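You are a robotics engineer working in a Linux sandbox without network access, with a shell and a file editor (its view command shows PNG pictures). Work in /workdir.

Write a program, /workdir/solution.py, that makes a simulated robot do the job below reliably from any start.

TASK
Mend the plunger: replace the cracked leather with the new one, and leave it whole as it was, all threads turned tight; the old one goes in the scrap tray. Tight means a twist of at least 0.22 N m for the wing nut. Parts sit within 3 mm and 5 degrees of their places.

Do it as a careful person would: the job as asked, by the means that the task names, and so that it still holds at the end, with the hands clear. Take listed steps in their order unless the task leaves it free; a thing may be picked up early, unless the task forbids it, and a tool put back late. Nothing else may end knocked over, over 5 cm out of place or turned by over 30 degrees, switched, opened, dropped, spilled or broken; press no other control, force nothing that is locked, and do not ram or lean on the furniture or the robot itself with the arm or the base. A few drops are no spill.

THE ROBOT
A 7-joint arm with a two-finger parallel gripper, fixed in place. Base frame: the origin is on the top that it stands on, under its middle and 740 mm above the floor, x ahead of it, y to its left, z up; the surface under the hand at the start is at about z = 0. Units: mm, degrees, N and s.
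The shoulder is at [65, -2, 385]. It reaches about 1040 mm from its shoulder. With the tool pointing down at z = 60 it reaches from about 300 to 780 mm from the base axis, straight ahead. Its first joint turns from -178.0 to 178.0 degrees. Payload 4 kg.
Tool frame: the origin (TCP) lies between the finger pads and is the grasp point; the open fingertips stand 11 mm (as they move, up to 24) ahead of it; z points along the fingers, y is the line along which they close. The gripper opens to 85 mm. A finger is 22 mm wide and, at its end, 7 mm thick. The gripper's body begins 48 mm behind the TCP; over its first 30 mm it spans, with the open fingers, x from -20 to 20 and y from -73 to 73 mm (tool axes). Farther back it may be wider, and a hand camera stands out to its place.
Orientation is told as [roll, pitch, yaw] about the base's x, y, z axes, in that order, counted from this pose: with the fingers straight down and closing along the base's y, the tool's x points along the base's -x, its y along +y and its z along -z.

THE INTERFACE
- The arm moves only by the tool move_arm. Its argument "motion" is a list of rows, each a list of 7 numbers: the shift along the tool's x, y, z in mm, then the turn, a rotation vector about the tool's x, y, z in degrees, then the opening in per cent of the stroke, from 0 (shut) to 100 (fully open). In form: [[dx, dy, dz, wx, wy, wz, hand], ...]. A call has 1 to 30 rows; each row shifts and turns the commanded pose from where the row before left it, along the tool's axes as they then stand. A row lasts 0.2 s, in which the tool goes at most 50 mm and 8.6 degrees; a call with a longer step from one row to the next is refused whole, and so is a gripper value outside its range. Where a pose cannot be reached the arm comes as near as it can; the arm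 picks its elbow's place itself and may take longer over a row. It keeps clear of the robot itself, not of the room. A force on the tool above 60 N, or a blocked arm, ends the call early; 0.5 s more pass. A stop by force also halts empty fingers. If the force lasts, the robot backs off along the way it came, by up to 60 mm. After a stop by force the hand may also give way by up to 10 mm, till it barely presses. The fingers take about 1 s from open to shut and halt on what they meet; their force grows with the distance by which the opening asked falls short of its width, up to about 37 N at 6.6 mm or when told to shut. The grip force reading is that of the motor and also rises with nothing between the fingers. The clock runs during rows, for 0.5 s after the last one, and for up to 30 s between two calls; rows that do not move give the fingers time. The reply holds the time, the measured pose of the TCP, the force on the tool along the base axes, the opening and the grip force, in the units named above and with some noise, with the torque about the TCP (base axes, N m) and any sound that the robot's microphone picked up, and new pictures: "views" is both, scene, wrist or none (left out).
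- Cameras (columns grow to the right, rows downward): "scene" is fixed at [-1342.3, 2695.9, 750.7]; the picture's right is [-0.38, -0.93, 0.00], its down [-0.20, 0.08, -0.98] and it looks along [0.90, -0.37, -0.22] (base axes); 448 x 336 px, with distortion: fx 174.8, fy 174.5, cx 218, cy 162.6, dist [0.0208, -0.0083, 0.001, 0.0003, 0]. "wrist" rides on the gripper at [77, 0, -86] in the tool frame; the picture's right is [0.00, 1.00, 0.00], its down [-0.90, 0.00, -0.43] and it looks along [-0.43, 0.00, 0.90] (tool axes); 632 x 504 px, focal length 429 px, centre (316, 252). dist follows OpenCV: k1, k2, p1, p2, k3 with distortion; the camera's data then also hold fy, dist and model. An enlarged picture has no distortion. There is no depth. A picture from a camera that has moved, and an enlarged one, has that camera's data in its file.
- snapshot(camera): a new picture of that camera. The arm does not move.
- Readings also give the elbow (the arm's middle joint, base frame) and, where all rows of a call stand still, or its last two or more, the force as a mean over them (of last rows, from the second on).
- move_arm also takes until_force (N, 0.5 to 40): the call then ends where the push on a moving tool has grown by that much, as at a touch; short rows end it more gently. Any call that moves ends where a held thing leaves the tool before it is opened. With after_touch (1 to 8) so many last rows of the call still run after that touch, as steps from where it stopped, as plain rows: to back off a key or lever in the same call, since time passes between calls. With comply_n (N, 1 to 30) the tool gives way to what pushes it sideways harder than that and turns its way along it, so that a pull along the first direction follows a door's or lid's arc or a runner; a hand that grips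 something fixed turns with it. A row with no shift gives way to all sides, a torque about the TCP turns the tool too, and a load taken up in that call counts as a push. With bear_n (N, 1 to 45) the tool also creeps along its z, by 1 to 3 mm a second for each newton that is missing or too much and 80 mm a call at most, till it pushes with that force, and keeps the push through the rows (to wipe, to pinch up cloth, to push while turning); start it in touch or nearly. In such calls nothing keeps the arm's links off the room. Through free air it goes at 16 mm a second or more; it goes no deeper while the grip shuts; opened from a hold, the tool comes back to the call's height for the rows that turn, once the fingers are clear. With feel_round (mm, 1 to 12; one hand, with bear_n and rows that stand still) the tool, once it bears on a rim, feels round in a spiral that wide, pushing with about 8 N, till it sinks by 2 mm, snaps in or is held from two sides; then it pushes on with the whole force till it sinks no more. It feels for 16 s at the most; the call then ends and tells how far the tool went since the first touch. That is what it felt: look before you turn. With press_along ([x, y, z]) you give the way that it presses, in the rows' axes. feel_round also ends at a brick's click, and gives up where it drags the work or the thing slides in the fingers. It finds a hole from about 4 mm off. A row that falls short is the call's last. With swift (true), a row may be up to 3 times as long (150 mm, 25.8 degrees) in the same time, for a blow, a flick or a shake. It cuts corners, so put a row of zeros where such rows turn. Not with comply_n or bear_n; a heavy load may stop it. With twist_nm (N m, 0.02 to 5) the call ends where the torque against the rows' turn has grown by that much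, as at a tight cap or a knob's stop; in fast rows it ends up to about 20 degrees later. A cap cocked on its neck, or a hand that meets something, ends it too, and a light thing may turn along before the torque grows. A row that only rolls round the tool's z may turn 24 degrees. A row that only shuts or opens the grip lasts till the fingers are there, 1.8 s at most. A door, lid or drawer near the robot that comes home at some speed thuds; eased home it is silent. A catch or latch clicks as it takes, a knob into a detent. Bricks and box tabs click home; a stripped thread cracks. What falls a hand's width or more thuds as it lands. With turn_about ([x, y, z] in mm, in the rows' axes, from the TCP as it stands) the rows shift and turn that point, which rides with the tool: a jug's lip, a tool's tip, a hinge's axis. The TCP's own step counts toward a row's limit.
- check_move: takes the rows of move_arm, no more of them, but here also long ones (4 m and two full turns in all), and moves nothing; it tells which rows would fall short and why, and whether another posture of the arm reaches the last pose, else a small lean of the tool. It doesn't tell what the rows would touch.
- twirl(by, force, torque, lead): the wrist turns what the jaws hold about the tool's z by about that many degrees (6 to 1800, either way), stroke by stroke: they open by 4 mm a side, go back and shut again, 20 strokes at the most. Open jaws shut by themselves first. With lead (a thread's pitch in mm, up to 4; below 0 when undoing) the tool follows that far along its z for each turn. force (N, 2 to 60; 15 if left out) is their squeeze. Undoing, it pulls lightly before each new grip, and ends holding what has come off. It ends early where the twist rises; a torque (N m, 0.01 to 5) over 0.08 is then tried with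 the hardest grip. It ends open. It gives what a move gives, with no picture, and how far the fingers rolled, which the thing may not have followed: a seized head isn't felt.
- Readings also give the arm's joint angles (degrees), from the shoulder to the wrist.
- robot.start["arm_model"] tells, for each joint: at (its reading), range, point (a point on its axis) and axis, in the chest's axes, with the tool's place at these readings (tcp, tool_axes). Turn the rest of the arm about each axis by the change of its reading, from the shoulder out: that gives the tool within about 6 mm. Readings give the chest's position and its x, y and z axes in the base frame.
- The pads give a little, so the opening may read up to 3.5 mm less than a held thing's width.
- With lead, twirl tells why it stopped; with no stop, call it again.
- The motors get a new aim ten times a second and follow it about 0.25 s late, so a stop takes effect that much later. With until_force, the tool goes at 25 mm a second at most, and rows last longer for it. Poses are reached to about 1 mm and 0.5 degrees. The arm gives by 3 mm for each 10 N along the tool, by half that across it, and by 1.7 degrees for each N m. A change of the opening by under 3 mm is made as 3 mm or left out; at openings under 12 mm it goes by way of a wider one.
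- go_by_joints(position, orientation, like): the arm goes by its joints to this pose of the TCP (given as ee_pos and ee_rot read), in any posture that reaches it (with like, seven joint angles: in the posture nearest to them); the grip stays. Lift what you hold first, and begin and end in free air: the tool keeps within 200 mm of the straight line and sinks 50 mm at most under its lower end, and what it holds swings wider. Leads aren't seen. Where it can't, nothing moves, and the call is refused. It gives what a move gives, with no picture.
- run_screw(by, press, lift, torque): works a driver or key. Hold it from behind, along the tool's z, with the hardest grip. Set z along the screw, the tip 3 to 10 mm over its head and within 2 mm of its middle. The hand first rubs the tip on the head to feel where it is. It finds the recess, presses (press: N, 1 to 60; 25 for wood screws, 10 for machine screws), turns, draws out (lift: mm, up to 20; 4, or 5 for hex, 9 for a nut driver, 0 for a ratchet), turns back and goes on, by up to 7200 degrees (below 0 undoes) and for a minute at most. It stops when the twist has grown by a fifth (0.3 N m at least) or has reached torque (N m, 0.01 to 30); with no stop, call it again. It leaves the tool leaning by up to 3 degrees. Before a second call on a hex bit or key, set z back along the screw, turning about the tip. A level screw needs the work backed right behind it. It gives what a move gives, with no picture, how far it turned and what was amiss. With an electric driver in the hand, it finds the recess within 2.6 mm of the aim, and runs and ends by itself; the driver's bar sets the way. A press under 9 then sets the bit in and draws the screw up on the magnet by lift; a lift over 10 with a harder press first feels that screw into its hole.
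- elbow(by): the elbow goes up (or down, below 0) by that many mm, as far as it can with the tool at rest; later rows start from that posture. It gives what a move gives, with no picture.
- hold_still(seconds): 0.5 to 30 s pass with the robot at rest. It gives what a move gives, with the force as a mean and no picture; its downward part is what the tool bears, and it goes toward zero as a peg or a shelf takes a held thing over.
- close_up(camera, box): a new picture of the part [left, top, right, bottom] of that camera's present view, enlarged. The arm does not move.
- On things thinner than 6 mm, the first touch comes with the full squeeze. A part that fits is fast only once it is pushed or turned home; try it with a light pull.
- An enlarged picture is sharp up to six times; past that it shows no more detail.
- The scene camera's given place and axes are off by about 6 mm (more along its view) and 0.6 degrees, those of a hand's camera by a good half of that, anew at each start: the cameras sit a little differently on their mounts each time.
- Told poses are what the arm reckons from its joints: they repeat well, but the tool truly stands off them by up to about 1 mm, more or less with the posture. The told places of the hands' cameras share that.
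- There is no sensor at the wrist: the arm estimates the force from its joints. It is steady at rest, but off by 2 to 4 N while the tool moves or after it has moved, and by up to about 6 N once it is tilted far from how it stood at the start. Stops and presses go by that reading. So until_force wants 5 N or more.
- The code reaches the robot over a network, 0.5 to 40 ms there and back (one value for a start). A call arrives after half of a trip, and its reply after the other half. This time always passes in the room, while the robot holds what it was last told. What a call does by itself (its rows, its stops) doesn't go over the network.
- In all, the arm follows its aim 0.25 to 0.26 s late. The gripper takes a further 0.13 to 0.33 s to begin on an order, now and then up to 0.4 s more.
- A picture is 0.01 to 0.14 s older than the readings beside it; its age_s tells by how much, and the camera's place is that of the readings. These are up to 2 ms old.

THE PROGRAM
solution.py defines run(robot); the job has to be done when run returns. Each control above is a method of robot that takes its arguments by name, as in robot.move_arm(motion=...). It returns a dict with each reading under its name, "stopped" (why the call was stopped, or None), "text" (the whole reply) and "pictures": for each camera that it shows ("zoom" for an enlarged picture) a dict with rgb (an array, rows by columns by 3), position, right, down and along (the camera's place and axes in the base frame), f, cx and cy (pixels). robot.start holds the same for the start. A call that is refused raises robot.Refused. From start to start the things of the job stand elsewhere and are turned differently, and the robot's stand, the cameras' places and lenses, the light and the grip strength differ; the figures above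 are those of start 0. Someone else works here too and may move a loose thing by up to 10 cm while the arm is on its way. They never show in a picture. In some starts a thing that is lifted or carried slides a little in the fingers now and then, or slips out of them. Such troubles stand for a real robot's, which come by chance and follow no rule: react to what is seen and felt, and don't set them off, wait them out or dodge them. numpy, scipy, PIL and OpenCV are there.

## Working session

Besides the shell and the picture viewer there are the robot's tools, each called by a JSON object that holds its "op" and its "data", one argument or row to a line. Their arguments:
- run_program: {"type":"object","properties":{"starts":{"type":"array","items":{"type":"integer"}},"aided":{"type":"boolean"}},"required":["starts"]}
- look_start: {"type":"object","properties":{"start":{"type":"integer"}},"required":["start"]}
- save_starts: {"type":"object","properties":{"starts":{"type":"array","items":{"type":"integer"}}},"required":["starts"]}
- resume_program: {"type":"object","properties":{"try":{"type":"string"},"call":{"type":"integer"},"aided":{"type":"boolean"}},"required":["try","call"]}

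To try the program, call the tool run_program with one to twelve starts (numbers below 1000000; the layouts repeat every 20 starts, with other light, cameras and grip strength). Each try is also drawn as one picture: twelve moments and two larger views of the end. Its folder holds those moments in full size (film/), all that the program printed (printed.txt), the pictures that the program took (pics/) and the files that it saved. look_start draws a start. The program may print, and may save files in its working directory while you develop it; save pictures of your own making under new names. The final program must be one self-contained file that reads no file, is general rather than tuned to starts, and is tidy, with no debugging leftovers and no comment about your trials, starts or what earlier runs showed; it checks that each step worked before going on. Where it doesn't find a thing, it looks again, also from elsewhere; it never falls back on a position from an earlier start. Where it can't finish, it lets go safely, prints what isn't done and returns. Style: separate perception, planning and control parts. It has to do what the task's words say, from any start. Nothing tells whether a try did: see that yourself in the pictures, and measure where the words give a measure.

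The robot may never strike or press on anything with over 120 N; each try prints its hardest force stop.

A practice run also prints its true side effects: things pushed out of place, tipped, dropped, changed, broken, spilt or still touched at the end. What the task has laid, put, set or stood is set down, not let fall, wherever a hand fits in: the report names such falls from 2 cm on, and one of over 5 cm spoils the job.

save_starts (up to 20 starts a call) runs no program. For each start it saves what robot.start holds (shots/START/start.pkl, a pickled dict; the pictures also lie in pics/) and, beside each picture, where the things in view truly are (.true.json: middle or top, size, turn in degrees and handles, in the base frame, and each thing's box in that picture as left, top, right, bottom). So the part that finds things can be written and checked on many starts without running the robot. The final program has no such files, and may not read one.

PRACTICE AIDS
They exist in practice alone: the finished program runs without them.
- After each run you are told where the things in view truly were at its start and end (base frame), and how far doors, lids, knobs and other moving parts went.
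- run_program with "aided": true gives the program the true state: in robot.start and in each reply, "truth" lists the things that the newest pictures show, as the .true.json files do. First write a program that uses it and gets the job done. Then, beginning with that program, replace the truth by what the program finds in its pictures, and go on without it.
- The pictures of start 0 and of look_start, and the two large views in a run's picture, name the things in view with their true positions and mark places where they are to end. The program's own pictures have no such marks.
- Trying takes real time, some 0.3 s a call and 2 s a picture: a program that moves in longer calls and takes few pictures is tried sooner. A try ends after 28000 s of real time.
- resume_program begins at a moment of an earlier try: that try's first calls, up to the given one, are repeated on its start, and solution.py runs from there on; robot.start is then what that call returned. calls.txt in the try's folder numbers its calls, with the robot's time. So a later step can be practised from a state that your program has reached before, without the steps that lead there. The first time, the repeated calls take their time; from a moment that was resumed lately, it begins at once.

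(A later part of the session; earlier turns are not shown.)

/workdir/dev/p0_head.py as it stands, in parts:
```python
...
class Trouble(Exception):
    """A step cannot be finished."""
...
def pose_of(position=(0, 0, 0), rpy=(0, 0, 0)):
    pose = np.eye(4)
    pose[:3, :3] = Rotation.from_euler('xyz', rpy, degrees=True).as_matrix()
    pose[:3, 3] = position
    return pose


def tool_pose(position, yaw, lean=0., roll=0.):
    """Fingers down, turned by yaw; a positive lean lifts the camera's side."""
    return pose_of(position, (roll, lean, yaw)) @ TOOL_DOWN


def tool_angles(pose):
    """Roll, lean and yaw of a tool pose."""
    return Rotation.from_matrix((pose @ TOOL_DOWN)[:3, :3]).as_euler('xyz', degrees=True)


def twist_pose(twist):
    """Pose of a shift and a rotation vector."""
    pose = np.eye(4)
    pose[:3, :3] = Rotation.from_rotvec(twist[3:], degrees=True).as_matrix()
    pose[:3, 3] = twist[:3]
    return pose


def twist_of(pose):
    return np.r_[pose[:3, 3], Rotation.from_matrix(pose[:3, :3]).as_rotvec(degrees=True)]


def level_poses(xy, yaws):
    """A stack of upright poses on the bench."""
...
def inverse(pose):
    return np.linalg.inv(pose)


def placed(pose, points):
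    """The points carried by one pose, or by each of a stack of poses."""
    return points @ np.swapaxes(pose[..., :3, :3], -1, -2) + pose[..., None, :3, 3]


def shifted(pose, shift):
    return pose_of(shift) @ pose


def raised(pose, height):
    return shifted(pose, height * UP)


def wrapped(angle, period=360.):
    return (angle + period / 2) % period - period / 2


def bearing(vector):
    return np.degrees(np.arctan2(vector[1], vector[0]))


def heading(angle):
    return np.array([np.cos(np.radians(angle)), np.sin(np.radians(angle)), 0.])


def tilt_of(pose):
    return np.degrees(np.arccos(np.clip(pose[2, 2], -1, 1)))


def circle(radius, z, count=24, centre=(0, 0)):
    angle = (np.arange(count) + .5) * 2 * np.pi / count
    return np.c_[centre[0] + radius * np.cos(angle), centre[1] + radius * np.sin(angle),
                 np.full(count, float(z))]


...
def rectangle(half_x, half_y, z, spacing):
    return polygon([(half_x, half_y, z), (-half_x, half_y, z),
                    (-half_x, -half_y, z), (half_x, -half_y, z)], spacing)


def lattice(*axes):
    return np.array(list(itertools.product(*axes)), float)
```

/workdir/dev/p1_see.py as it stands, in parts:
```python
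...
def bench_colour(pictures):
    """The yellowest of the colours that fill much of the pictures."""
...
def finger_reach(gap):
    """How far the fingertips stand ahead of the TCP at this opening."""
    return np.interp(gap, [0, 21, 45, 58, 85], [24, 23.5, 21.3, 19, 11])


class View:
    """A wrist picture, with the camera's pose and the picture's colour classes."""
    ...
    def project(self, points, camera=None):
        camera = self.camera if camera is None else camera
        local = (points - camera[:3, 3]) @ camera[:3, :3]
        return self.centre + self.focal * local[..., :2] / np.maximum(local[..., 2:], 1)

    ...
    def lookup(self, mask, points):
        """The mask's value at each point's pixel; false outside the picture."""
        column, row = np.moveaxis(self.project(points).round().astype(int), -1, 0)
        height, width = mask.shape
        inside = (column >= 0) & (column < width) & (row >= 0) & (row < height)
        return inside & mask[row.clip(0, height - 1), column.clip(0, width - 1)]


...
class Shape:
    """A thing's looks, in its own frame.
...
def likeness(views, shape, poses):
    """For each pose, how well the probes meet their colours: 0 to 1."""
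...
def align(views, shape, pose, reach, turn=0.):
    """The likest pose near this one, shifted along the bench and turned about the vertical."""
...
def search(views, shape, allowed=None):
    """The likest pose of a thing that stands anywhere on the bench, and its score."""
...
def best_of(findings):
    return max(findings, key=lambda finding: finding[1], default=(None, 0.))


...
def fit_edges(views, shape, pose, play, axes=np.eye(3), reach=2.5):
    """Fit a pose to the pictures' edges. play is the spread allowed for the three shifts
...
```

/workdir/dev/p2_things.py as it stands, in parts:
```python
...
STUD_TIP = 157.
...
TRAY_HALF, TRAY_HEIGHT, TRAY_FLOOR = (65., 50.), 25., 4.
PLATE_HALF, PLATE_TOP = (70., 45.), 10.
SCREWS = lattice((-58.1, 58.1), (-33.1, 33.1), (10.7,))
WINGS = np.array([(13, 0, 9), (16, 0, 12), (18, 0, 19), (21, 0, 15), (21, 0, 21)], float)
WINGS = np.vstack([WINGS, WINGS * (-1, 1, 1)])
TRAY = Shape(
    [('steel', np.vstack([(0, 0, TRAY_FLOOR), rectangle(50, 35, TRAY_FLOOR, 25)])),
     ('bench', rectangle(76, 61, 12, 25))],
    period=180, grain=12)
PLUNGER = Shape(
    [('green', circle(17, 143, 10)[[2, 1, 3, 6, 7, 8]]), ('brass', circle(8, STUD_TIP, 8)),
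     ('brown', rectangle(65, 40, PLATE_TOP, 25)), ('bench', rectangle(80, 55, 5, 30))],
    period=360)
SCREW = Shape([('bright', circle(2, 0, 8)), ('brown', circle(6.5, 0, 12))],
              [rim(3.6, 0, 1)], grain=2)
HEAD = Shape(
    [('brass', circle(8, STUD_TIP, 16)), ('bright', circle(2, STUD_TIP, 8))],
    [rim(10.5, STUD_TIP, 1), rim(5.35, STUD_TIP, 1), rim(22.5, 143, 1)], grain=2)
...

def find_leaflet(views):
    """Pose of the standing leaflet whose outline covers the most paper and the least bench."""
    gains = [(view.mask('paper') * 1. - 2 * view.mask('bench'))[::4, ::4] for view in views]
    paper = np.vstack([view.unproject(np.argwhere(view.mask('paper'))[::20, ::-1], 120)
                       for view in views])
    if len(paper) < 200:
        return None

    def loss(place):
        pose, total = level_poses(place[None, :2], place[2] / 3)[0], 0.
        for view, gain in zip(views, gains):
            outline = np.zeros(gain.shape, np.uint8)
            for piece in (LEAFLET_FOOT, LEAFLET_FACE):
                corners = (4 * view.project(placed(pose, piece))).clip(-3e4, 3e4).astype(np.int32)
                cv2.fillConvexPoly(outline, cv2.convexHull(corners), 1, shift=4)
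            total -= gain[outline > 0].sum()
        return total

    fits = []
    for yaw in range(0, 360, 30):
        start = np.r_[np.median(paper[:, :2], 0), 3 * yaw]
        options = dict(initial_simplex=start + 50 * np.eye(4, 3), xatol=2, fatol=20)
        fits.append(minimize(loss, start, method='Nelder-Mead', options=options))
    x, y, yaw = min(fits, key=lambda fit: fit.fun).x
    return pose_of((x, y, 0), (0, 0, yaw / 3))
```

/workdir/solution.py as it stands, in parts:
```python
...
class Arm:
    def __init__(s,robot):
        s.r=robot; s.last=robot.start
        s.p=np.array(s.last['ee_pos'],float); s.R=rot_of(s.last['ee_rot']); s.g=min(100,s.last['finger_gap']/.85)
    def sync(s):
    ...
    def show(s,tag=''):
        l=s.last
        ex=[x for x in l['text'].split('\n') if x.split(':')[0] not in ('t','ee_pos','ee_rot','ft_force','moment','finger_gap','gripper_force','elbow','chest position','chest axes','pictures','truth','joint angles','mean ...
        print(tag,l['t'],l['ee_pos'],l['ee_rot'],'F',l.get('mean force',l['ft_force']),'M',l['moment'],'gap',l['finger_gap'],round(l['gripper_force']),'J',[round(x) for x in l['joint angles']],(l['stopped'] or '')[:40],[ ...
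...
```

```bash
cd /workdir
cat >> dev/p2_things.py <<'E'
class Part:
    """A loose part, in a frame under its middle with z along its bore.

    seat: the height of its underside on the stud. grip: the TCP's place in its frame, as
    (toward the wrist, up). leans: the tool's leans that suit it. squeeze: the opening to
    ask for when holding it. soft: it goes oval in the fingers."""

    def __init__(self, name, colours, inside, rims, radius, height, seat, grip,
                 leans=(0,), squeeze=0., soft=False, period=0):
        self.name, self.radius, self.height, self.seat = name, radius, height, seat
        self.grip, self.leans, self.squeeze, self.soft = grip, leans, squeeze, soft
        self.span = np.hypot(inside[:, 0], inside[:, 1]).max() + 3
        self.body = np.vstack([circle(self.span, z, 12) for z in (0, height / 2, height + 5)])
        walls = [] if soft else [(radius, 0, height)]
        self.shape = Shape([(colours, inside)], rims, walls, period, grain=3)
        around = ('bench steel', circle(self.span + 9, height / 2, 16))
        self.standing = Shape([(colours, inside), around], rims, walls, period)


def cup_leather(name, colours):
    return Part(name, colours, np.vstack([circle(14, 4, 8), circle(26.5, 19, 16)]),
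                [rim(29, 19, 1, 1), rim(25.9, 19, 1), rim(5.55, 4, 1, count=32)],
                radius=29, height=19, seat=75, grip=(3, 24.5), leans=(38, 46, 54),
                squeeze=49, soft=True)


NUT = Part('wing nut', 'brass', np.vstack([circle(8, 14, 8), circle(8, 2, 4), WINGS]),
           [rim(10.5, 14, 1, 1), rim(5.35, 14, 1), rim(10.5, 0, -1, 1)],
           radius=10.5, height=14, seat=143, grip=(0, 26), period=180)
CAGE = Part('valve cage', 'green', np.vstack([circle(20, 35, 16), circle(20, 2, 8)]),
            [rim(22.5, 36, 1, 1), rim(5.5, 36, 1), rim(22.5, 0, -1, 1)],
            radius=22.5, height=36, seat=107, grip=(0, 31))
RING = Part('brass ring', 'brass', np.vstack([circle(20, 27, 16), circle(20, 2, 8)]),
            [rim(22.5, 28, 1, 1), rim(5.55, 28, 1), rim(22.5, 0, -1, 1)],
            radius=22.5, height=28, seat=79, grip=(0, 38.5))
OLD_LEATHER = cup_leather('cracked leather', 'black')
NEW_LEATHER = cup_leather('new leather', 'tan')
NUT_WINGS = Shape([('brass', WINGS)])


def calibrate(views, plunger):
    """The camera's offset on its mount and the plunger's pose, from views round the plunger."""
    screws, heads = [], []
    for view in views:
        head, score = align([view], HEAD, plunger, 16)
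        head, fit = fit_edges([view], HEAD, head, (3, 3, 4, 0, 0, 0), reach=1.5)
        if score < .7 or fit < .4:
            continue
        tip = placed(head, STUD_TIP * UP[None])
        heads.append((view, placed(inverse(view.camera), tip)[0]))
        for screw in SCREWS:
            place, score = align([view], SCREW, plunger @ pose_of(screw), 14)
            place, fit = fit_edges([view], SCREW, place, (2, 2, 0, 0, 0, 0), reach=1.5)
            if score > .8 and fit > .4:
                screws.append((view, screw, view.project(place[:3, 3])))
    if len(heads) < 3 or len(screws) < 4:
        return None

    def model(x):
        return twist_pose(x[:6]), shifted(plunger @ pose_of(rpy=(0, 0, x[8])), (*x[6:8], 0))

    def errors(x):
        mount, stand = model(x)
        terms = [.4 * x[:6] / (3, 3, 3, .3, .3, .3)]
        for view, screw, pixel in screws:
            terms.append(.5 * (view.project(placed(stand, screw[None])[0], view.told @ mount) - pixel))
        for view, seen in heads:
            tip = placed(inverse(view.told @ mount) @ stand, STUD_TIP * UP[None])[0]
            terms.append(view.focal * (tip[:2] / tip[2] - seen[:2] / seen[2]))
            terms.append([100 * (tip[2] / seen[2] - 1)])
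        return np.concatenate(terms)

    fit = least_squares(errors, np.zeros(9), loss='soft_l1', f_scale=.5)
    return model(fit.x) if np.median(abs(fit.fun)) < .8 else None


def settle_part(view, part, pose, reach):
    """Pose of an upright part within reach of this pose, and how well it fits."""
    shape = part.standing if pose[2, 3] < 20 else part.shape
    if shape.period:
        turned = (pose @ pose_of(rpy=(0, 0, yaw)) for yaw in range(0, shape.period, 30))
        pose, score = best_of(align([view], shape, start, reach, 18) for start in turned)
    else:
        pose, score = align([view], shape, pose, reach)
    if score < .6:
        return pose, 0.
    starts = (shifted(pose, shift) for shift in lattice((-2, 0, 2), (-2, 0, 2), (0,)))
    return best_of(fit_edges([view], shape, start, (3, 3, .7, 0, 0, 0), reach=1.5)
                   for start in starts)


def part_on_stud(view, part, plunger, heights):
    """Pose of a part that sits on the stud at about one of these heights, and its fit."""
    pose, fit = best_of(
        fit_edges([view], part.shape, raised(plunger, z), (.3, .3, 3, 0, 0, 0), reach=1.5)
        for z in heights)
    if part.shape.period:
        yaws = np.arange(0, 180, 2)
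        turned = pose @ level_poses(np.zeros((len(yaws), 2)), yaws)
        scores = likeness([view], NUT_WINGS, turned)
        best = np.radians(2 * yaws[scores > scores.max() - .05])
        pose = pose @ pose_of(rpy=(0, 0, np.degrees(np.angle(np.exp(1j * best).sum())) / 2))
    return pose, fit * (likeness([view], part.shape, pose[None])[0] > .6)


def part_in_hand(view, part, hold, gap):
    """The held part's pose in the tool's frame, starting from the last known, and its fit."""
    across = hold[1, :3]
    oval = np.eye(4)
    if part.soft:
        oval[:3, :3] += (min(gap / 57.5, 1) - 1) * np.outer(across, across)

    def fitted(start):
        pose, fit = fit_edges([view], part.shape, view.tool @ start @ oval,
                              (2, .7, 2, 1, 3, 0), view.tool[:3, :3], reach=1.5)
        return inverse(view.tool) @ pose @ inverse(oval), fit

    found = fitted(hold)
    if found[1] > .7:
        return found
    steps = np.arange(-12, 13, 2.)
    slides = lattice(steps, (0,), steps, (0,), range(-30, 31, 6), (0,))
    pads = pose_of((0, 0, 10))
    starts = np.array([pads @ twist_pose(slide) @ inverse(pads) @ hold for slide in slides])
    scores = likeness([view], part.shape, view.tool @ starts @ oval)
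    scores -= .002 * np.linalg.norm(slides / (1, 1, 1, 3, 3, 3), axis=1)
    return best_of([found] + [fitted(start) for start in starts[np.argsort(-scores)[:80]]])


E
cat > dev/p3_plan.py <<'E'
# ======================================================================== planning

class Kinematics:
    """The arm's joints, from the model that the robot gives of itself."""

    def __init__(self, start):
        model = start['arm_model']
        chest = pose_of(start['chest position'])
        chest[:3, :3] = np.transpose(start['chest axes'])
        self.zero, self.limits = np.array(model['at']), np.array(model['range'])
        self.points = placed(chest, np.array(model['point']))
        self.axes = np.array(model['axis']) @ chest[:3, :3].T
        self.axes /= np.linalg.norm(self.axes, axis=1)[:, None]
        tool = pose_of(model['tcp'])
        tool[:3, :3] = Rotation.from_matrix(np.transpose(model['tool_axes'])).as_matrix()
        self.tool = chest @ tool

    def forward(self, joints):
        """The tool's pose, and a point on each joint's axis with that axis."""
        turns = Rotation.from_rotvec(self.axes * np.radians(joints - self.zero)[:, None])
        link, points, axes = np.eye(4), [], []
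        for point, axis, turn in zip(self.points, self.axes, turns.as_matrix()):
            points.append(link[:3, :3] @ point + link[:3, 3])
            axes.append(link[:3, :3] @ axis)
            step = np.eye(4)
            step[:3, :3], step[:3, 3] = turn, point - turn @ point
            link = link @ step
        return link @ self.tool, np.array(points), np.array(axes)

    def solve(self, pose):
        """Joint angles for the pose with the elbow up and the wrist unflipped, or None."""
        for bend in (50, -30):
            joints = np.array([bearing(pose[:3, 3]), 30, 0, 90, 0, bend, swing_of(pose)])
            for _ in range(40):
                tool, points, axes = self.forward(joints)
                turn = Rotation.from_matrix(pose[:3, :3] @ tool[:3, :3].T).as_rotvec()
                error = np.r_[(pose[:3, 3] - tool[:3, 3]) / 300, turn]
                if np.linalg.norm(error) < 1e-3:
                    if abs(joints[4]) < 110:
                        return joints
                    break
                slopes = np.vstack([np.cross(axes, tool[:3, 3] - points).T / 300, axes.T])
                slopes[:, 2] *= .15
                step = np.degrees(slopes.T @ np.linalg.solve(slopes @ slopes.T + 1e-4 * np.eye(6), error))
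                step[2] *= .15
                joints = np.clip(joints + step * min(1, 20 / abs(step).max()),
                                 self.limits[:, 0] + 5, self.limits[:, 1] - 5)
        return None

    def slack(self, joints):
        """Degrees left to the nearest joint limit."""
        return np.minimum(joints - self.limits[:, 0], self.limits[:, 1] - joints).min()


def swing_of(pose):
    """The tool's yaw, counted from the one that puts the camera on the far side."""
    return wrapped(tool_angles(pose)[2] - bearing(pose[:3, 3]) - 180)


def yaw_at(position, swing):
    return bearing(position) + 180 + swing


def glide(start, goal):
    """Poses from start to goal that go round the robot's base and never wind up the wrist."""
    def polar(pose):
        x, y, z = pose[:3, 3]
        return np.r_[np.hypot(x, y), bearing((x, y)), z, tool_angles(pose)[:2], swing_of(pose)]

    first, last = polar(start), polar(goal)
    count = int(max(np.linalg.norm(goal[:3, 3] - start[:3, 3]) / 30,
                    np.linalg.norm((last - first)[3:] + (0, 0, last[1] - first[1])) / 7)) + 1
    return [tool_pose(radius * heading(around) + z * UP, around + 180 + swing, lean, roll)
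            for radius, around, z, roll, lean, swing in np.linspace(first, last, count + 1)[1:]]


def grasp_pose(part, pose, yaw, lean):
    back, up = part.grip
    return tool_pose(pose[:3, 3] + back * heading(yaw) + up * UP, yaw, lean)


def placing_pose(hold, position, yaw):
    """The tool pose that has the held part upright at the position."""
    tool = tool_pose((0, 0, 0), yaw)
    axis = (tool @ hold)[:3, 2]
    turn = np.cross(axis, UP)
    turn *= tilt_of(tool @ hold) / max(np.linalg.norm(turn), 1e-9)
    tool = twist_pose(np.r_[0, 0, 0, turn]) @ tool
    return shifted(tool, position - (tool @ hold)[:3, 3])


def viewing_pose(target, distance, yaw, lean, dip):
    """The tool pose whose camera has the target dip degrees under the line of the fingers."""
    ray = np.array([-np.sin(np.radians(dip)), 0, np.cos(np.radians(dip))])
    tool = tool_pose((0, 0, 0), yaw, lean)
    return shifted(tool, target - placed(tool, (CAMERA_IN_TOOL + distance * ray)[None])[0])


def hand_spheres(gap):
    """Centres and radii of balls that cover the hand, in the tool's frame."""
    tip, side = finger_reach(gap), gap / 2
    groups = [(lattice((-7, 7), (-side - 4, side + 4), (tip - 4, tip - 14, tip - 24)), 4),
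              (lattice((0,), (-side - 12, side + 12), (tip - 38,)), 13),
              (lattice((0,), (-side - 14, side + 14), (-42,)), 18),
              (lattice((0,), (-50, 0, 50), (-68,)), 23),
              (lattice((0,), (0,), range(-115, -290, -40)), 50),
              (lattice((45, 85), (-15, 15), (-105,)), 27)]
    return (np.vstack([centres for centres, _ in groups]),
            np.concatenate([np.full(len(centres), radius) for centres, radius in groups]))


class Planner:
    """Knows what stands on the bench, and picks poses and routes that keep clear of it."""

    CELL = 10.
    CELLS = lattice(np.arange(-300, 1110, CELL), np.arange(-800, 1010, CELL), (0,))

    def __init__(self, kinematics):
        self.kinematics = kinematics
        self.obstacles = {}
        self.occupied = None

    def note(self, name, points):
        if points is None:
            self.obstacles.pop(name, None)
        else:
            self.obstacles[name] = cKDTree(points)

    def note_leaflet(self, pose):
        wedge = lattice(np.linspace(-215, 215, 36), np.linspace(-100, 100, 21), range(0, 275, 10))
        under = (wedge[:, 2] <= 1.76 * (wedge[:, 1] + 102)) & (wedge[:, 2] <= 6 * (104 - wedge[:, 1]))
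        self.note('leaflet', placed(pose, wedge[under]))

    def note_plunger(self, pose):
        self.note('stand', placed(pose, np.vstack(
            [rectangle(*PLATE_HALF, PLATE_TOP, 10)] + [rectangle(32, 26, z, 10) for z in (25, 50)])))
        self.note('stack', placed(pose, np.vstack(
            [circle(26, z, 12) for z in range(65, 170, 10)] + [circle(5, STUD_TIP, 4)])))

    def note_tray(self, pose):
        self.note('tray', placed(pose, rectangle(*TRAY_HALF, TRAY_HEIGHT, 6)))

    def map_bench(self, views):
        """Whatever was not seen as bare bench, and is nothing known, counts as a low obstacle."""
        bare = np.zeros(len(self.CELLS), bool)
        for view in views:
            mask = cv2.erode(view.mask('bench').astype(np.uint8), np.ones((5, 5))) > 0
            bare |= view.lookup(mask, self.CELLS)
        self.occupied = cKDTree(self.CELLS[~bare])
        known = cKDTree(np.vstack([tree.data for tree in self.obstacles.values()]) * (1, 1, 0))
        clutter = self.CELLS[~bare & (known.query(self.CELLS, distance_upper_bound=50)[0] > 48)]
        self.note('clutter', raised(np.eye(4), 20)[:3, 3] + clutter)

    def room(self, poses, gap, load=None, ignore=()):
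        """The least distance of the hand, and of its load's points, from the obstacles."""
        centres, radii = hand_spheres(gap)
        if load is not None:
            centres, radii = np.vstack([centres, load]), np.r_[radii, np.zeros(len(load))]
        points = placed(np.array(poses), centres)
        gaps = [(tree.query(points, distance_upper_bound=150)[0] - radii).min()
                for name, tree in self.obstacles.items() if name not in ignore]
        return min(gaps + [100.])

    def ranked(self, options, gap, load=None, ignore=(), least=2.):
        """Of (poses, cost) options, the pose lists that are clear and in reach, best first."""
        scored = []
        for poses, cost in options:
            room = self.room(poses, gap, load, ignore)
            if room >= least:
                scored.append((cost + 2 * max(25 - room, 0), poses))
        ranking = []
        for cost, poses in sorted(scored, key=lambda option: option[0]):
            if len(ranking) >= 4 and cost > sorted(rank for rank, _ in ranking)[3]:
                break
            solutions = [self.kinematics.solve(pose) for pose in poses]
            if all(joints is not None for joints in solutions):
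                slack = min(self.kinematics.slack(joints) for joints in solutions)
                ranking.append((cost + max(20 - slack, 0), poses))
        return [poses for _, poses in sorted(ranking, key=lambda option: option[0])]

    def routes(self, start, goal, gap, load=None):
        """Clear routes from start to goal, the lowest first."""
        wanted = min(20, self.room([start], gap, load) - 1, self.room([goal], gap, load) - 1)
        top = max(start[2, 3], goal[2, 3])
        plans = [[start, goal]]
        for z in [top] + [z for z in (120, 170, 220, 270, 330, 400) if z > top + 15]:
            plans.append([start, raised(start, z - start[2, 3]), raised(goal, z - goal[2, 3]), goal])
        for plan in plans:
            route = [pose for a, b in zip(plan, plan[1:]) if not np.allclose(a, b)
                     for pose in glide(a, b)] or [goal]
            if self.room(route, gap, load) >= wanted:
                yield route

    def parking_spots(self, near):
        """Bare spots of the bench with room for the hand, the handiest first."""
        reach = np.hypot(self.CELLS[:, 0], self.CELLS[:, 1])
        spots = self.CELLS[(reach > 380) & (reach < 720)]
        room = self.occupied.query(spots)[0]
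        for name, tree in self.obstacles.items():
            distance = cKDTree(tree.data * (1, 1, 0)).query(spots)[0]
            room = np.minimum(room, distance - (40 if name == 'leaflet' else 0))
        cost = np.linalg.norm(spots[:, :2] - near[:2], axis=1) + 4 * np.maximum(85 - room, 0)
        return spots[np.argsort(cost)][room[np.argsort(cost)] > 50]


E
cat > dev/p4_ctl.py <<'E'
# ========================================================================= control

STROKE = 85.


class Dropped(Exception):
    """The part is no longer between the fingers."""


class Arm:
    """Moves the tool through poses. Every move starts from the measured pose."""

    def __init__(self, robot):
        self.robot, self.reading = robot, robot.start
        self.opening = self.gap

    @property
    def pose(self):
        roll, lean, yaw = self.reading['ee_rot']
        return tool_pose(self.reading['ee_pos'], yaw, lean, roll)

    @property
    def gap(self):
        return self.reading['finger_gap']

    @property
    def twist(self):
        """The torque on the tool about the vertical."""
        return self.reading['moment'][2]

    def rows(self, poses, step=35., turn=8.):
        rows, here = [], self.pose
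        for pose in poses:
            move = twist_of(inverse(here) @ pose)
            count = int(max(np.linalg.norm(move[:3]) / step, np.linalg.norm(move[3:]) / turn)) + 1
            for share in np.arange(1, count + 1) / count:
                rows.append(twist_of(inverse(twist_pose(move * (share - 1 / count)))
                                     @ twist_pose(move * share)))
            here = pose
        return rows

    def run(self, rows, **options):
        """Run the rows; returns whether something stopped them."""
        hand = float(np.clip(100 * self.opening / STROKE, 0, 100))
        motion = [[*map(float, row), hand] for row in rows]
        for first in range(0, len(motion), 30):
            self.reading = self.robot.move_arm(motion=motion[first:first + 30], **options)
            reason = self.reading['stopped']
            if reason and 'leaves' in reason or reason and 'left' in reason:
                raise Dropped(reason)
            if reason:
                return True
        return False

    def follow(self, poses, step=35., turn=8.):
        if self.run(self.rows(poses, step, turn)):
            raise Trouble('the arm met something: ' + self.reading['stopped'])

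    def can_follow(self, poses):
        rows = self.rows(poses[len(poses) % 2 == 0::2] if len(poses) > 28 else poses, 500, 90)
        try:
            reply = self.robot.check_move(motion=[[*map(float, row), 100.] for row in rows])
        except self.robot.Refused:
            return False
        return 'fall short' not in reply['text']

    def off(self, pose):
        """The tool's distance and angle from the pose."""
        move = twist_of(inverse(self.pose) @ pose)
        return np.linalg.norm(move[:3]), np.linalg.norm(move[3:])

    def settle(self, pose, within=.4):
        for _ in range(3):
            if max(self.off(pose)) < within:
                return
            self.follow([pose], step=15)

    def approach(self, pose, force=7.):
        """Go gently toward the pose; returns whether a touch ended the move."""
        return self.run(self.rows([pose], step=5), until_force=force)

    def grip(self, opening):
        self.opening = opening
        self.run([np.zeros(6)] * 2)

    def roll(self, angle, rise=0., rate=20., **options):
        """Turn the upright tool about its own axis, anticlockwise from above."""
        count = int(abs(angle) / rate) + 1
        return self.run([np.array([0, 0, -rise, 0, 0, -angle]) / count] * count, **options)

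    def press_down(self, rows, force, **options):
        down = [float(x) for x in -UP @ self.pose[:3, :3]]
        self.run(rows, bear_n=force, press_along=down, **options)

    def jump(self, pose, joints):
        """Go by the joints, in free air, to the pose in the posture nearest to these."""
        try:
            self.reading = self.robot.go_by_joints(
                position=pose[:3, 3].tolist(), orientation=tool_angles(pose).tolist(),
                like=joints.tolist())
        except self.robot.Refused:
            return False
        return True

    def raise_elbow(self):
        self.reading = self.robot.elbow(by=250)

    def picture(self):
        return self.robot.snapshot(camera='wrist')['pictures']['wrist']


E
cat > dev/p5_job.py <<'E'
# ========================================================================= the job

PITCH = 1.5
NUT_LOOSE = 152.
NUT_SWING_GAP = 59.
TIGHT = .9
SAFE_HEIGHT = 450.
SWINGS = range(-150, 151, 15)


class Job:
    def __init__(self, robot):
        self.arm = Arm(robot)
        self.kinematics = Kinematics(robot.start)
        self.planner = Planner(self.kinematics)
        self.bench = self.mount = self.plunger = self.tray = None
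        self.places = {}
        self.stack = [OLD_LEATHER, RING, CAGE, NUT]
        self.held = self.hold = None
        self.swing = 0.

    # ------------------------------------------------------------ getting about

    @property
    def load(self):
        return None if self.held is None else placed(self.hold, self.held.body)

    def look(self):
        view = View(self.arm.picture(), self.arm.pose, self.arm.gap, self.bench, self.mount)
        return view

    def travel(self, goal):
        """Go to the goal by a clear route; returns whether there was one."""
        for route in self.planner.routes(self.arm.pose, goal, self.arm.gap, self.load):
            if self.arm.can_follow(route):
                self.arm.follow(route)
                if self.arm.reading['elbow'][2] < 560:
                    self.arm.raise_elbow()
                self.arm.settle(goal, within=2)
                return max(self.arm.off(goal)) < 3
        return False

    def straighten(self, always=False):
        """Bring a flipped or wound-up wrist back to the plain posture, high over the bench."""
        joints = self.arm.reading['joint angles']
        if always or abs(joints[4]) > 85:
            around = bearing(self.arm.pose[:3, 3])
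            home = tool_pose(520 * heading(around) + SAFE_HEIGHT * UP, around + 180)
            self.arm.follow([raised(self.arm.pose, 0)] + glide(
                raised(self.arm.pose, max(330 - self.arm.pose[2, 3], 0)),
                tool_pose(home[:3, 3], tool_angles(self.arm.pose)[2]) if always else home))
            self.arm.jump(home, self.kinematics.solve(home))

    def reach(self, options, what, gap=None, ignore=()):
        """Go to the first pose of the best option that works; returns that option's poses."""
        gap = self.arm.gap if gap is None else gap
        ranking = self.planner.ranked(options, gap, self.load, ignore)[:4]
        for again in (False, True):
            if again and ranking:
                self.straighten(always=True)
            for poses in ranking:
                if self.travel(poses[0]) and (len(poses) == 1 or self.arm.can_follow(poses[1:])):
                    return poses
        raise Trouble(f'no clear way to {what}')

    def look_at(self, target, distance=300., avoid=None):
        dip = 25 if self.held is None else 8
        swing, lean = swing_of(self.arm.pose), tool_angles(self.arm.pose)[1]
        options = [([viewing_pose(target, distance, yaw_at(target, s), tilt, dip)],
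                    abs(s - swing) / 10 + abs(s) / 15 + abs(tilt - lean) / 5)
                   for s in SWINGS[::2] for tilt in (5, 22, 38)
                   if avoid is None or abs(s - avoid) > 45]
        self.reach(options, 'a viewpoint')
        return self.look()

    # ------------------------------------------------------------ finding things

    def sweep(self, arounds, lean):
        """Pictures from high up, along an arc round the robot."""
        shots = []
        for around in arounds:
            tool = tool_pose((0, 0, 0), around + 180, lean)
            camera = 590 * heading(around) + 640 * UP
            goal = shifted(tool, camera - placed(tool, CAMERA_IN_TOOL[None])[0])
            if shots or not self.arm.jump(goal, self.kinematics.solve(goal)):
                self.arm.follow(glide(self.arm.pose, goal))
            shots.append((self.arm.picture(), self.arm.pose, self.arm.gap))
        return shots

    def survey(self):
        """Find the plunger, the tray, the new leather and what is in the way."""
        self.arm.opening = STROKE
        self.arm.follow([raised(self.arm.pose, max(SAFE_HEIGHT + 30 - self.arm.pose[2, 3], 0))])
        shots = []
        for arounds, lean in (((70, 45, 20, -5, -30), 26), ((-30, 0, 30, 60, 90), 45),
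                              ((120, 95, 60, 30, 0, -30, -60, -90), 12)):
            shots += self.sweep(arounds, lean)
            self.bench = bench_colour([picture for picture, _, _ in shots])
            views = [View(*shot, self.bench) for shot in shots]
            found = [best_of(search([view], shape) for view in views)
                     for shape in (PLUNGER, TRAY, NEW_LEATHER.standing)]
            if all(score > .75 for _, score in found):
                break
        else:
            raise Trouble('the plunger, the tray or the new leather is not to be seen')
        self.plunger, self.tray, leather = (pose for pose, _ in found)
        leaflet = find_leaflet(views)
        if leaflet is not None:
            self.planner.note_leaflet(leaflet)
        self.planner.note_plunger(self.plunger)
        self.planner.note_tray(self.tray)
        self.remember(NEW_LEATHER, leather)
        self.planner.map_bench(views)

    def measure_plunger(self):
        """Look at the plunger from all round, to fix its axis and the camera's mount."""
        def over(z, swing, lean=0):
            return tool_pose(axis + z * UP, yaw_at(axis, swing), lean)

        axis = self.plunger[:3, 3]
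        options = [([over(300, swing, 20)] + [over(170, swing + s) for s in range(-110, 111, 55)],
                    abs(swing) / 3) for swing in range(-45, 46, 15)]
        self.swing = swing_of(self.reach(options, 'the plunger', ignore=('stack',))[0])
        views = [self.look()]
        for stations in (((215, 100), (250, 0), (215, -100), (205, 0)), ((240, 50), (240, -50))):
            for z, swing in stations:
                self.arm.follow(glide(self.arm.pose, over(z, self.swing + swing)))
                self.arm.run([np.zeros(6)] * 2)
                views.append(self.look())
            result = calibrate(views, self.plunger)
            if result is not None:
                self.mount, self.plunger = result
                self.planner.note_plunger(self.plunger)
                return
        raise Trouble('the plunger cannot be measured')

    def remember(self, part, pose):
        self.places[part] = pose
        self.planner.note(part.name, None if pose is None else placed(pose, part.body))

    def find(self, part, near):
        """Look for a part on the bench, first round where it was, then farther afield."""
        self.remember(part, None)
        for view in self.views_round(near):
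            pose, score = search([view], part.standing)
            if score > .7:
                pose, fit = settle_part(view, part, pose, 4)
                if fit > .45:
                    self.remember(part, pose)
                    return
        raise Trouble(f'the {part.name} is not to be found')

    def views_round(self, spot):
        spot = spot * (1, 1, 0)
        targets = [(spot, 330), (spot, 520)]
        targets += [(spot + 250 * heading(angle), 520) for angle in range(0, 360, 60)]
        for target, distance in targets:
            try:
                yield self.look_at(target, distance)
            except Trouble:
                continue

    def find_tray(self):
        for view in self.views_round(self.tray[:3, 3]):
            pose, score = search([view], TRAY)
            if score > .85:
                self.tray = pose
                self.planner.note_tray(pose)
                return view
        raise Trouble('the scrap tray is not to be found')

    # ------------------------------------------------------------ holding parts

    def close_on(self, part, pose):
        """Grip the part that is at this pose between the open fingers."""
        self.arm.grip(part.squeeze)
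        self.held, self.hold = part, inverse(self.arm.pose) @ pose
        self.hold[1, 3] = 0
        self.check_gap()

    def check_gap(self):
        width = 2 * self.held.radius
        if not width - (8 if self.held.soft else 3) < self.arm.gap < width + 3:
            raise Dropped('the fingers are not on it')

    def check_hold(self):
        """See how the part sits in the fingers; returns its pose."""
        self.check_gap()
        hold, fit = part_in_hand(self.look(), self.held, self.hold, self.arm.gap)
        if fit > .4:
            self.hold = hold
        return self.arm.pose @ self.hold

    def let_go(self, clear_height):
        """Open the fingers and go straight up."""
        part, self.held = self.held, None
        self.arm.grip(2 * part.span + 11)
        self.arm.follow([raised(self.arm.pose, clear_height - self.arm.pose[2, 3])], step=15)

    def grasp_options(self, part, pose, hover, yaw):
        if part is NUT:
            yaws = [bearing(pose[:3, 0]) + half for half in (0, 180)]
        else:
            yaws = [yaw_at(pose[:3, 3], swing) for swing in SWINGS] + [yaw] * (yaw is not None)
        options = []
        for grasp_yaw, lean in itertools.product(yaws, part.leans):
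            grasp = grasp_pose(part, pose, grasp_yaw, lean)
            cost = abs(swing_of(grasp)) / 8 + lean - part.leans[0] - 10 * (grasp_yaw == yaw)
            options.append(([raised(grasp, hover - grasp[2, 3]), grasp], cost))
        return options

    def take_off_stud(self, part):
        self.straighten()
        gap = 2 * part.radius + 18
        self.arm.opening = gap
        pose = raised(self.plunger, part.seat)
        options = self.grasp_options(part, pose, 205, None)
        _, grasp = self.reach(options, f'the {part.name}', gap, ignore=('stack',))
        self.arm.settle(raised(grasp, 205 - grasp[2, 3]), within=1)
        self.lower_empty(grasp)
        self.close_on(part, pose)
        self.lift_off_stud()

    def lift_off_stud(self):
        height = STUD_TIP + 22 - (self.arm.pose @ self.hold)[2, 3]
        self.stack.remove(self.held)
        self.arm.follow([raised(self.arm.pose, height)], step=8)
        self.check_hold()

    def lower_empty(self, grasp):
        for _ in range(3):
            if not self.arm.approach(grasp) or self.arm.off(grasp)[0] < 2:
                return self.arm.settle(grasp, within=.6)
        raise Trouble('the open fingers met something on the way down')

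    def pick_up(self, part):
        """Take a part from the bench, looking again at each step on the way."""
        self.straighten()
        gap = 2 * part.span + (11 if part is NUT else 22)
        for _ in range(5):
            self.arm.opening = gap
            pose = self.places[part]
            options = self.grasp_options(part, pose, 95, self.yaws.get(part))
            hover, grasp = self.reach(options, f'the {part.name}', gap, ignore=(part.name,))
            seen, fit = settle_part(self.look(), part, pose, 14)
            if fit < .45:
                self.find(part, pose[:3, 3])
                continue
            self.remember(part, seen)
            turn = wrapped(bearing(seen[:3, 0]) - bearing(pose[:3, 0]), 180) * (part is NUT)
            if np.linalg.norm(seen[:2, 3] - pose[:2, 3]) > 8 or abs(turn) > 20:
                continue
            _, lean, yaw = tool_angles(grasp)
            grasp = grasp_pose(part, raised(seen, -seen[2, 3]), yaw + turn, lean)
            self.arm.follow([raised(grasp, 45)], step=15)
            self.lower_empty(grasp)
            last, fit = settle_part(self.look(), part, seen, 4)
            if fit > .4 and np.linalg.norm(last[:2, 3] - seen[:2, 3]) < 2.5:
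                self.close_on(part, last)
                self.remember(part, None)
                self.arm.follow([raised(self.arm.pose, 55)], step=12)
                self.check_hold()
                return
            self.arm.follow([hover], step=15)
        raise Trouble(f'the {part.name} cannot be picked up')

    def placing_options(self, position, hover, yaw=None):
        yaws = [yaw_at(position, swing) for swing in SWINGS] + [yaw] * (yaw is not None)
        options = []
        for place_yaw in yaws:
            pose = placing_pose(self.hold, position, place_yaw)
            cost = abs(swing_of(pose)) / 8 - 10 * (place_yaw == yaw)
            options.append(([raised(pose, hover - position[2]), pose], cost))
        return options

    def lower_onto(self, position):
        """Lower the held part till it touches; returns its pose."""
        yaw = tool_angles(self.arm.pose)[2]
        self.check_hold()
        self.arm.follow([placing_pose(self.hold, position + 28 * UP, yaw)], step=15)
        for _ in range(3):
            self.arm.approach(placing_pose(self.hold, position - 4 * UP, yaw))
            pose = self.check_hold()
            if pose[2, 3] < position[2] + 2.5:
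                break
        return pose

    def park(self):
        """Stand the held part on a free spot of the bench."""
        part, yaw = self.held, tool_angles(self.arm.pose)[2]
        for _ in range(4):
            spots = self.planner.parking_spots(self.plunger[:3, 3])
            options = [(poses, cost + rank) for rank, spot in enumerate(spots[:200:20])
                       for poses, cost in self.placing_options(spot, 70, yaw)[::-3]]
            _, down = self.reach(options, 'a free spot', 2 * part.span + 11)
            pose = self.lower_onto((down @ self.hold)[:3, 3])
            if pose[2, 3] < 2.5:
                self.yaws[part] = tool_angles(self.arm.pose)[2]
                self.let_go(95)
                self.remember(part, raised(pose, -pose[2, 3]))
                return
            self.arm.follow([raised(self.arm.pose, 60)], step=15)
            self.planner.note(f'something at {pose[:2, 3]}', placed(pose, part.body))
        raise Trouble(f'no spot takes the {part.name}')

    def scrap(self):
        """Set the held leather down in the tray."""
        part = self.held
        self.find_tray()
        middle = self.tray[:3, 3] + TRAY_FLOOR * UP
        self.reach(self.placing_options(middle, 60), 'the tray', 2 * part.span + 11)
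        pose = self.lower_onto(middle)
        if pose[2, 3] > TRAY_FLOOR + 3:
            raise Trouble('the leather does not reach the floor of the tray')
        self.let_go(110)
        self.remember(part, pose)

    # ------------------------------------------------------------ on the stud

    def slide_on(self, rest):
        """Slide the held part down the stud to the height rest."""
        part, axis = self.held, self.plunger[:3, 3]
        if part is NUT:
            start = placing_pose(self.hold, axis + rest * UP, yaw_at(axis, self.swing + 90))
            options = [([raised(start, STUD_TIP + 20 - rest), start], 0)]
        else:
            options = self.placing_options(axis + rest * UP, STUD_TIP + 20, self.yaws.get(part))
        hover, _ = self.reach(options, 'the stud', ignore=('stack', 'stand'))
        yaw = tool_angles(hover)[2]
        for _ in range(3):
            self.check_hold()
            self.arm.settle(placing_pose(self.hold, axis + (STUD_TIP + 5) * UP, yaw), within=.3)
            if self.work_down(rest):
                self.stack.append(part)
                return
            pose = self.arm.pose @ self.hold
            self.arm.follow([raised(self.arm.pose, STUD_TIP + 12 - pose[2, 3])], step=8)
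        raise Trouble(f'the {part.name} does not go onto the stud')

    def work_down(self, rest):
        """Lower the part, feeling round and twisting where it catches; returns if it is home."""
        for attempt in range(6):
            self.arm.approach(raised(self.arm.pose, rest - 3 - (self.arm.pose @ self.hold)[2, 3]))
            pose = self.check_hold()
            if pose[2, 3] < rest + 1.5:
                return True
            if pose[2, 3] > STUD_TIP - 3 or attempt % 2:
                self.arm.press_down([np.zeros(6)] * 5, 6, feel_round=4 if pose[2, 3] > 150 else 2)
            else:
                centre = pose_of(pose[:3, 3])
                turns = [centre @ pose_of(rpy=(0, 0, angle)) @ inverse(centre) @ self.arm.pose
                         for angle in (10, -10, 0)]
                self.arm.press_down(self.arm.rows(turns, turn=4), 8)
        return False

    def see_nut(self, height):
        for attempt in range(3):
            heights = height + np.arange(-2, 2.1, 2) * (1 + attempt)
            pose, fit = part_on_stud(self.look(), NUT, self.plunger, heights)
            if fit > .4:
                return pose
            self.arm.roll(-20 * np.sign(swing_of(self.arm.pose)))
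        raise Trouble('the wing nut is not to be seen on the stud')

    def grip_nut(self, nut, way):
        """Take the nut across its hub, as far back as the wrist's stroke allows.

        way is 1 to undo and -1 to screw down. Returns how far the wrist can then turn."""
        axis = self.plunger[:3, 3]
        end = yaw_at(axis, self.swing + 90 * way)
        stroke = (way * (end - bearing(nut[:3, 0])) - 30) % 180 + 30
        grasp = tool_pose(axis + (nut[2, 3] + NUT.grip[1]) * UP, end - way * stroke)
        turn = swing_of(grasp) - swing_of(self.arm.pose)
        if abs(turn) > 8:
            self.arm.roll(turn)
        if self.arm.pose[2, 3] > grasp[2, 3] + 4:
            self.arm.settle(raised(grasp, self.arm.pose[2, 3] - grasp[2, 3]), within=1)
            self.lower_empty(grasp)
        self.arm.settle(grasp, within=.6)
        self.close_on(NUT, nut)
        return stroke

    def swing_back(self, way):
        self.held = None
        self.arm.grip(NUT_SWING_GAP)
        self.arm.roll(self.swing - 90 * way - swing_of(self.arm.pose), rate=23)

    def unscrew_nut(self):
        """Undo the nut in half turns till a light pull lifts it."""
        self.arm.grip(NUT_SWING_GAP)
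        nut = self.see_nut(NUT.seat)
        for _ in range(30):
            stroke = self.grip_nut(nut, 1)
            rise = PITCH * stroke / 360
            self.arm.roll(stroke, rise, rate=15 if nut[2, 3] < NUT.seat + 1 else 20)
            height = nut[2, 3] + rise
            if height > NUT_LOOSE - PITCH / 2:
                before = self.arm.pose
                if not self.arm.approach(raised(before, 5)) and self.check_hold()[2, 3] > height + 3:
                    return self.lift_off_stud()
                self.arm.follow([before])
            self.swing_back(1)
            nut = self.see_nut(height)
        raise Trouble('the wing nut does not come off')

    def screw_down_nut(self):
        """Screw down the nut that the hand holds on the stud's end, and tighten it."""
        height, stroke = NUT_LOOSE, 180
        for _ in range(30):
            drop = PITCH * stroke / 360
            seating = height - drop < NUT.seat + .7
            met = self.arm.roll(-stroke, -drop, rate=8 if seating else 18, twist_nm=.45)
            if met and seating and self.tighten():
                return
            self.swing_back(-1)
            nut = self.see_nut(height - drop / 2)
            height = nut[2, 3]
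            stroke = self.grip_nut(nut, -1)
        raise Trouble('the wing nut does not screw down')

    def tighten(self):
        """Turn on in small steps; returns whether the nut came to hold the full twist."""
        while swing_of(self.arm.pose) > self.swing - 125:
            if self.arm.twist > TIGHT:
                return True
            self.arm.roll(-5, rate=3)
        return False

    # ------------------------------------------------------------ the steps

    def steps(self):
        self.yaws = {}
        yield 'find the things', self.survey
        yield 'measure the plunger', self.measure_plunger
        yield 'unscrew the wing nut', lambda: (self.unscrew_nut(), self.park())
        for part in (CAGE, RING):
            yield f'take off the {part.name}', lambda: (self.take_off_stud(part), self.park())
        yield 'scrap the cracked leather', lambda: (self.take_off_stud(OLD_LEATHER), self.scrap())
        for part in (NEW_LEATHER, RING, CAGE):
            yield f'put on the {part.name}', lambda: (
                self.pick_up(part), self.slide_on(part.seat), self.let_go(205))
        yield 'screw on the wing nut', lambda: (
            self.pick_up(NUT), self.slide_on(NUT_LOOSE), self.screw_down_nut(), self.let_go(260))


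def run(robot):
    job = Job(robot)
    for name, step in job.steps():
        step()
E
cat > dev/p9_dev.py <<'E'


# ---- dev logging
import time as _time, traceback as _tb, pickle as _pk
np.set_printoptions(precision=2, suppress=True, linewidth=220)
_LOG = open('log.txt', 'w', buffering=1)
_S = dict(depth=0, job=None, truth={}, shots=[])
def _log(*a):
    j = _S['job']
    print('%6.1f' % (j.arm.reading['t'] if j else 0), '  ' * _S['depth'] + ' '.join(map(str, a)), file=_LOG)
def _fmt(x):
    if isinstance(x, np.ndarray) and x.shape == (4, 4):
        return 'P(%s tilt %.1f yaw %.0f)' % (x[:3, 3], tilt_of(x), bearing(x[:3, 0]))
    if isinstance(x, (float, np.floating)): return '%.2f' % x
    if isinstance(x, Part): return x.name
    if isinstance(x, tuple) and len(x) < 4: return '(' + ', '.join(map(_fmt, x)) + ')'
    if isinstance(x, (list, View, Shape)): return '.'
    return str(x)[:60]
def _truth(part):
    t = _S['truth'].get(part.name)
    return '' if t is None else 'TRUE %s z0 %s yaw %s tilt %s' % (t['centre'][:2], t['foot_top_z'][0], t['yaw'], t['tilt'])
def _state():
    r = _S['job'].arm.reading
    return '%s %s F%s Mz %s gap %s/%.0f J%s' % (r['ee_pos'], r['ee_rot'], r['ft_force'], r['moment'][2], r['finger_gap'], r['gripper_force'], [round(x) for x in r['joint angles']])
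def _wrap_method(cls, name, state=False):
    f = getattr(cls, name, None)
    if f is None: return
    def g(self, *a, **k):
        if not state: _log('>', name, *map(_fmt, a))
        _S['depth'] += 1
        try: r = f(self, *a, **k)
        except Exception as e:
            _log('!!', name, repr(e)); raise
        finally: _S['depth'] -= 1
        if state: _log(name, *map(_fmt, a), k or '', '->', _fmt(r), _state())
        return r
    setattr(cls, name, g)
def _wrap_function(name):
    f = globals().get(name)
    if f is None: return
    def g(*a, **k):
        t = _time.process_time(); r = f(*a, **k); extra = ''
        if name == 'part_in_hand':
            extra = 'slide %s world %s' % (twist_of(r[0] @ inverse(a[2]))[[4]].round(1).tolist() + (r[0][:3, 3] - a[2][:3, 3]).round(1).tolist(), _fmt(a[0].tool @ r[0]))
        if name == 'calibrate' and r: extra = twist_of(r[0])
        part = [x for x in a if isinstance(x, Part)]
        _log('=', name, '#%d' % len(_S['shots']), *map(_fmt, part), _fmt(r), extra, *map(_truth, part), '%.1fs' % (_time.process_time() - t))
        return r
    globals()[name] = g
for _n in [n for n, v in vars(Job).items() if callable(v) and n not in ('__init__', 'steps', 'look', 'check_gap', 'check_hold', 'views_round', 'grasp_options', 'placing_options', 'remember', 'travel', 'close_on', 'swing_back', 'see_nut', 'grip_nut')]: _wrap_method(Job, _n)
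for _n in ('travel',): _wrap_method(Job, _n, True)
for _n in ('approach', 'press_down', 'roll', 'jump', 'grip', 'raise_elbow'): _wrap_method(Arm, _n, True)
for _n in ('calibrate', 'settle_part', 'part_on_stud', 'part_in_hand', 'find_leaflet', 'find_part'): _wrap_function(_n)
_init = Job.__init__
def _i(self, robot):
    _init(self, robot); _S['job'] = self
Job.__init__ = _i
def _picture(self):
    r = self.robot.snapshot(camera='wrist'); t = r.get('truth') or []
    _S['truth'] = {x['name']: x for x in t}; j = _S['job']
    _S['shots'].append(dict(t=self.reading['t'], tool=self.pose, gap=self.gap, truth=_S['truth'], held=j.held and j.held.name, hold=j.hold, position=r['pictures']['wrist']['position']))
    return r['pictures']['wrist']
Arm.picture = _picture
_arun = Arm.run
def _r(self, rows, **o):
    try: return _arun(self, rows, **o)
    finally:
        ex = [x for x in self.reading['text'].split('\n') if x.split(':')[0] not in ('t','ee_pos','ee_rot','ft_force','moment','finger_gap','gripper_force','elbow','chest position','chest axes','pictures','truth','joint angles','mean force') and not x.startswith('joints allow')]
        if ex: _log('~', ' | '.join(ex)[:230])
Arm.run = _r
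_run = run
def run(robot):
    try: _run(robot); print('END', _S['job'].arm.reading['t'])
    except Exception as e:
        _log(_tb.format_exc()); print('EXC', repr(e)[:200])
    j = _S['job']
    _pk.dump(dict(shots=_S['shots'], bench=j.bench, mount=j.mount, plunger=j.plunger), open('shots.pkl', 'wb'))
E
cat > dev/build.sh <<'E'
#!/bin/bash
# dev/build.sh [final]
cd /workdir; if [ "$1" = final ]; then cat dev/p[0-5]_*.py > solution.py; else cat dev/p[0-5]_*.py dev/p9_dev.py $2 > solution.py; fi; python3 -m py_compile solution.py && wc -l solution.py
E
chmod +x dev/build.sh; dev/build.sh; grep -h -i "leave\|left" runs/*/printed.txt | head -3; grep -h -i "leave\|left" runs/*/calls.txt | head
```

```text
1381 solution.py
 dn 289.4 [447.2, 278.0, 109.8] [-0.3, 38.2, -150.2] F [2.34, -1.94, 4.38] M [0.21, 0.48, 0.25] gap 55.9 3 J [-1, 72, -60, 135, 138, 70, -120] stopped in row 3: the held thing left th 
```

{"op": "run_program", "data": {
  "starts": [9],
  "aided": true
}}

```text
start 9: the program ran to its end; ended at 516 s after 294 calls; force stops 0; side effects: plunger cup is still touched; picture: runs/016_start9/film.png
truly, at the start (base frame, mm): new leather middle [513.0, 434.0, 10.0], turned -55.0 degrees; brass ring middle [450.0, 280.0, 93.0], turned 180.0 degrees; valve cage middle [450.0, 280.0, 125.0], turned 180.0 degrees; wing nut middle [450.0, 280.0, 155.0], turned 180.0 degrees; cracked leather middle [450.0, 280.0, 85.0], turned 180.0 degrees; leaflet middle [480.0, 19.0, 133.0], turned 162.0 degrees
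truly, at the end (base frame, mm): new leather middle [453.0, 281.0, 174.0], turned -77.0 degrees; valve cage middle [610.0, 279.0, 18.0], turned -180.0 degrees; wing nut middle [390.0, 410.0, 12.0], turned -58.0 degrees; leaflet middle [480.0, 19.0, 133.0], turned 162.0 degrees; press block middle [650.0, 480.0, 11.0], turned 168.0 degrees
EXC Trouble('the new leather does not go onto the stud')
```

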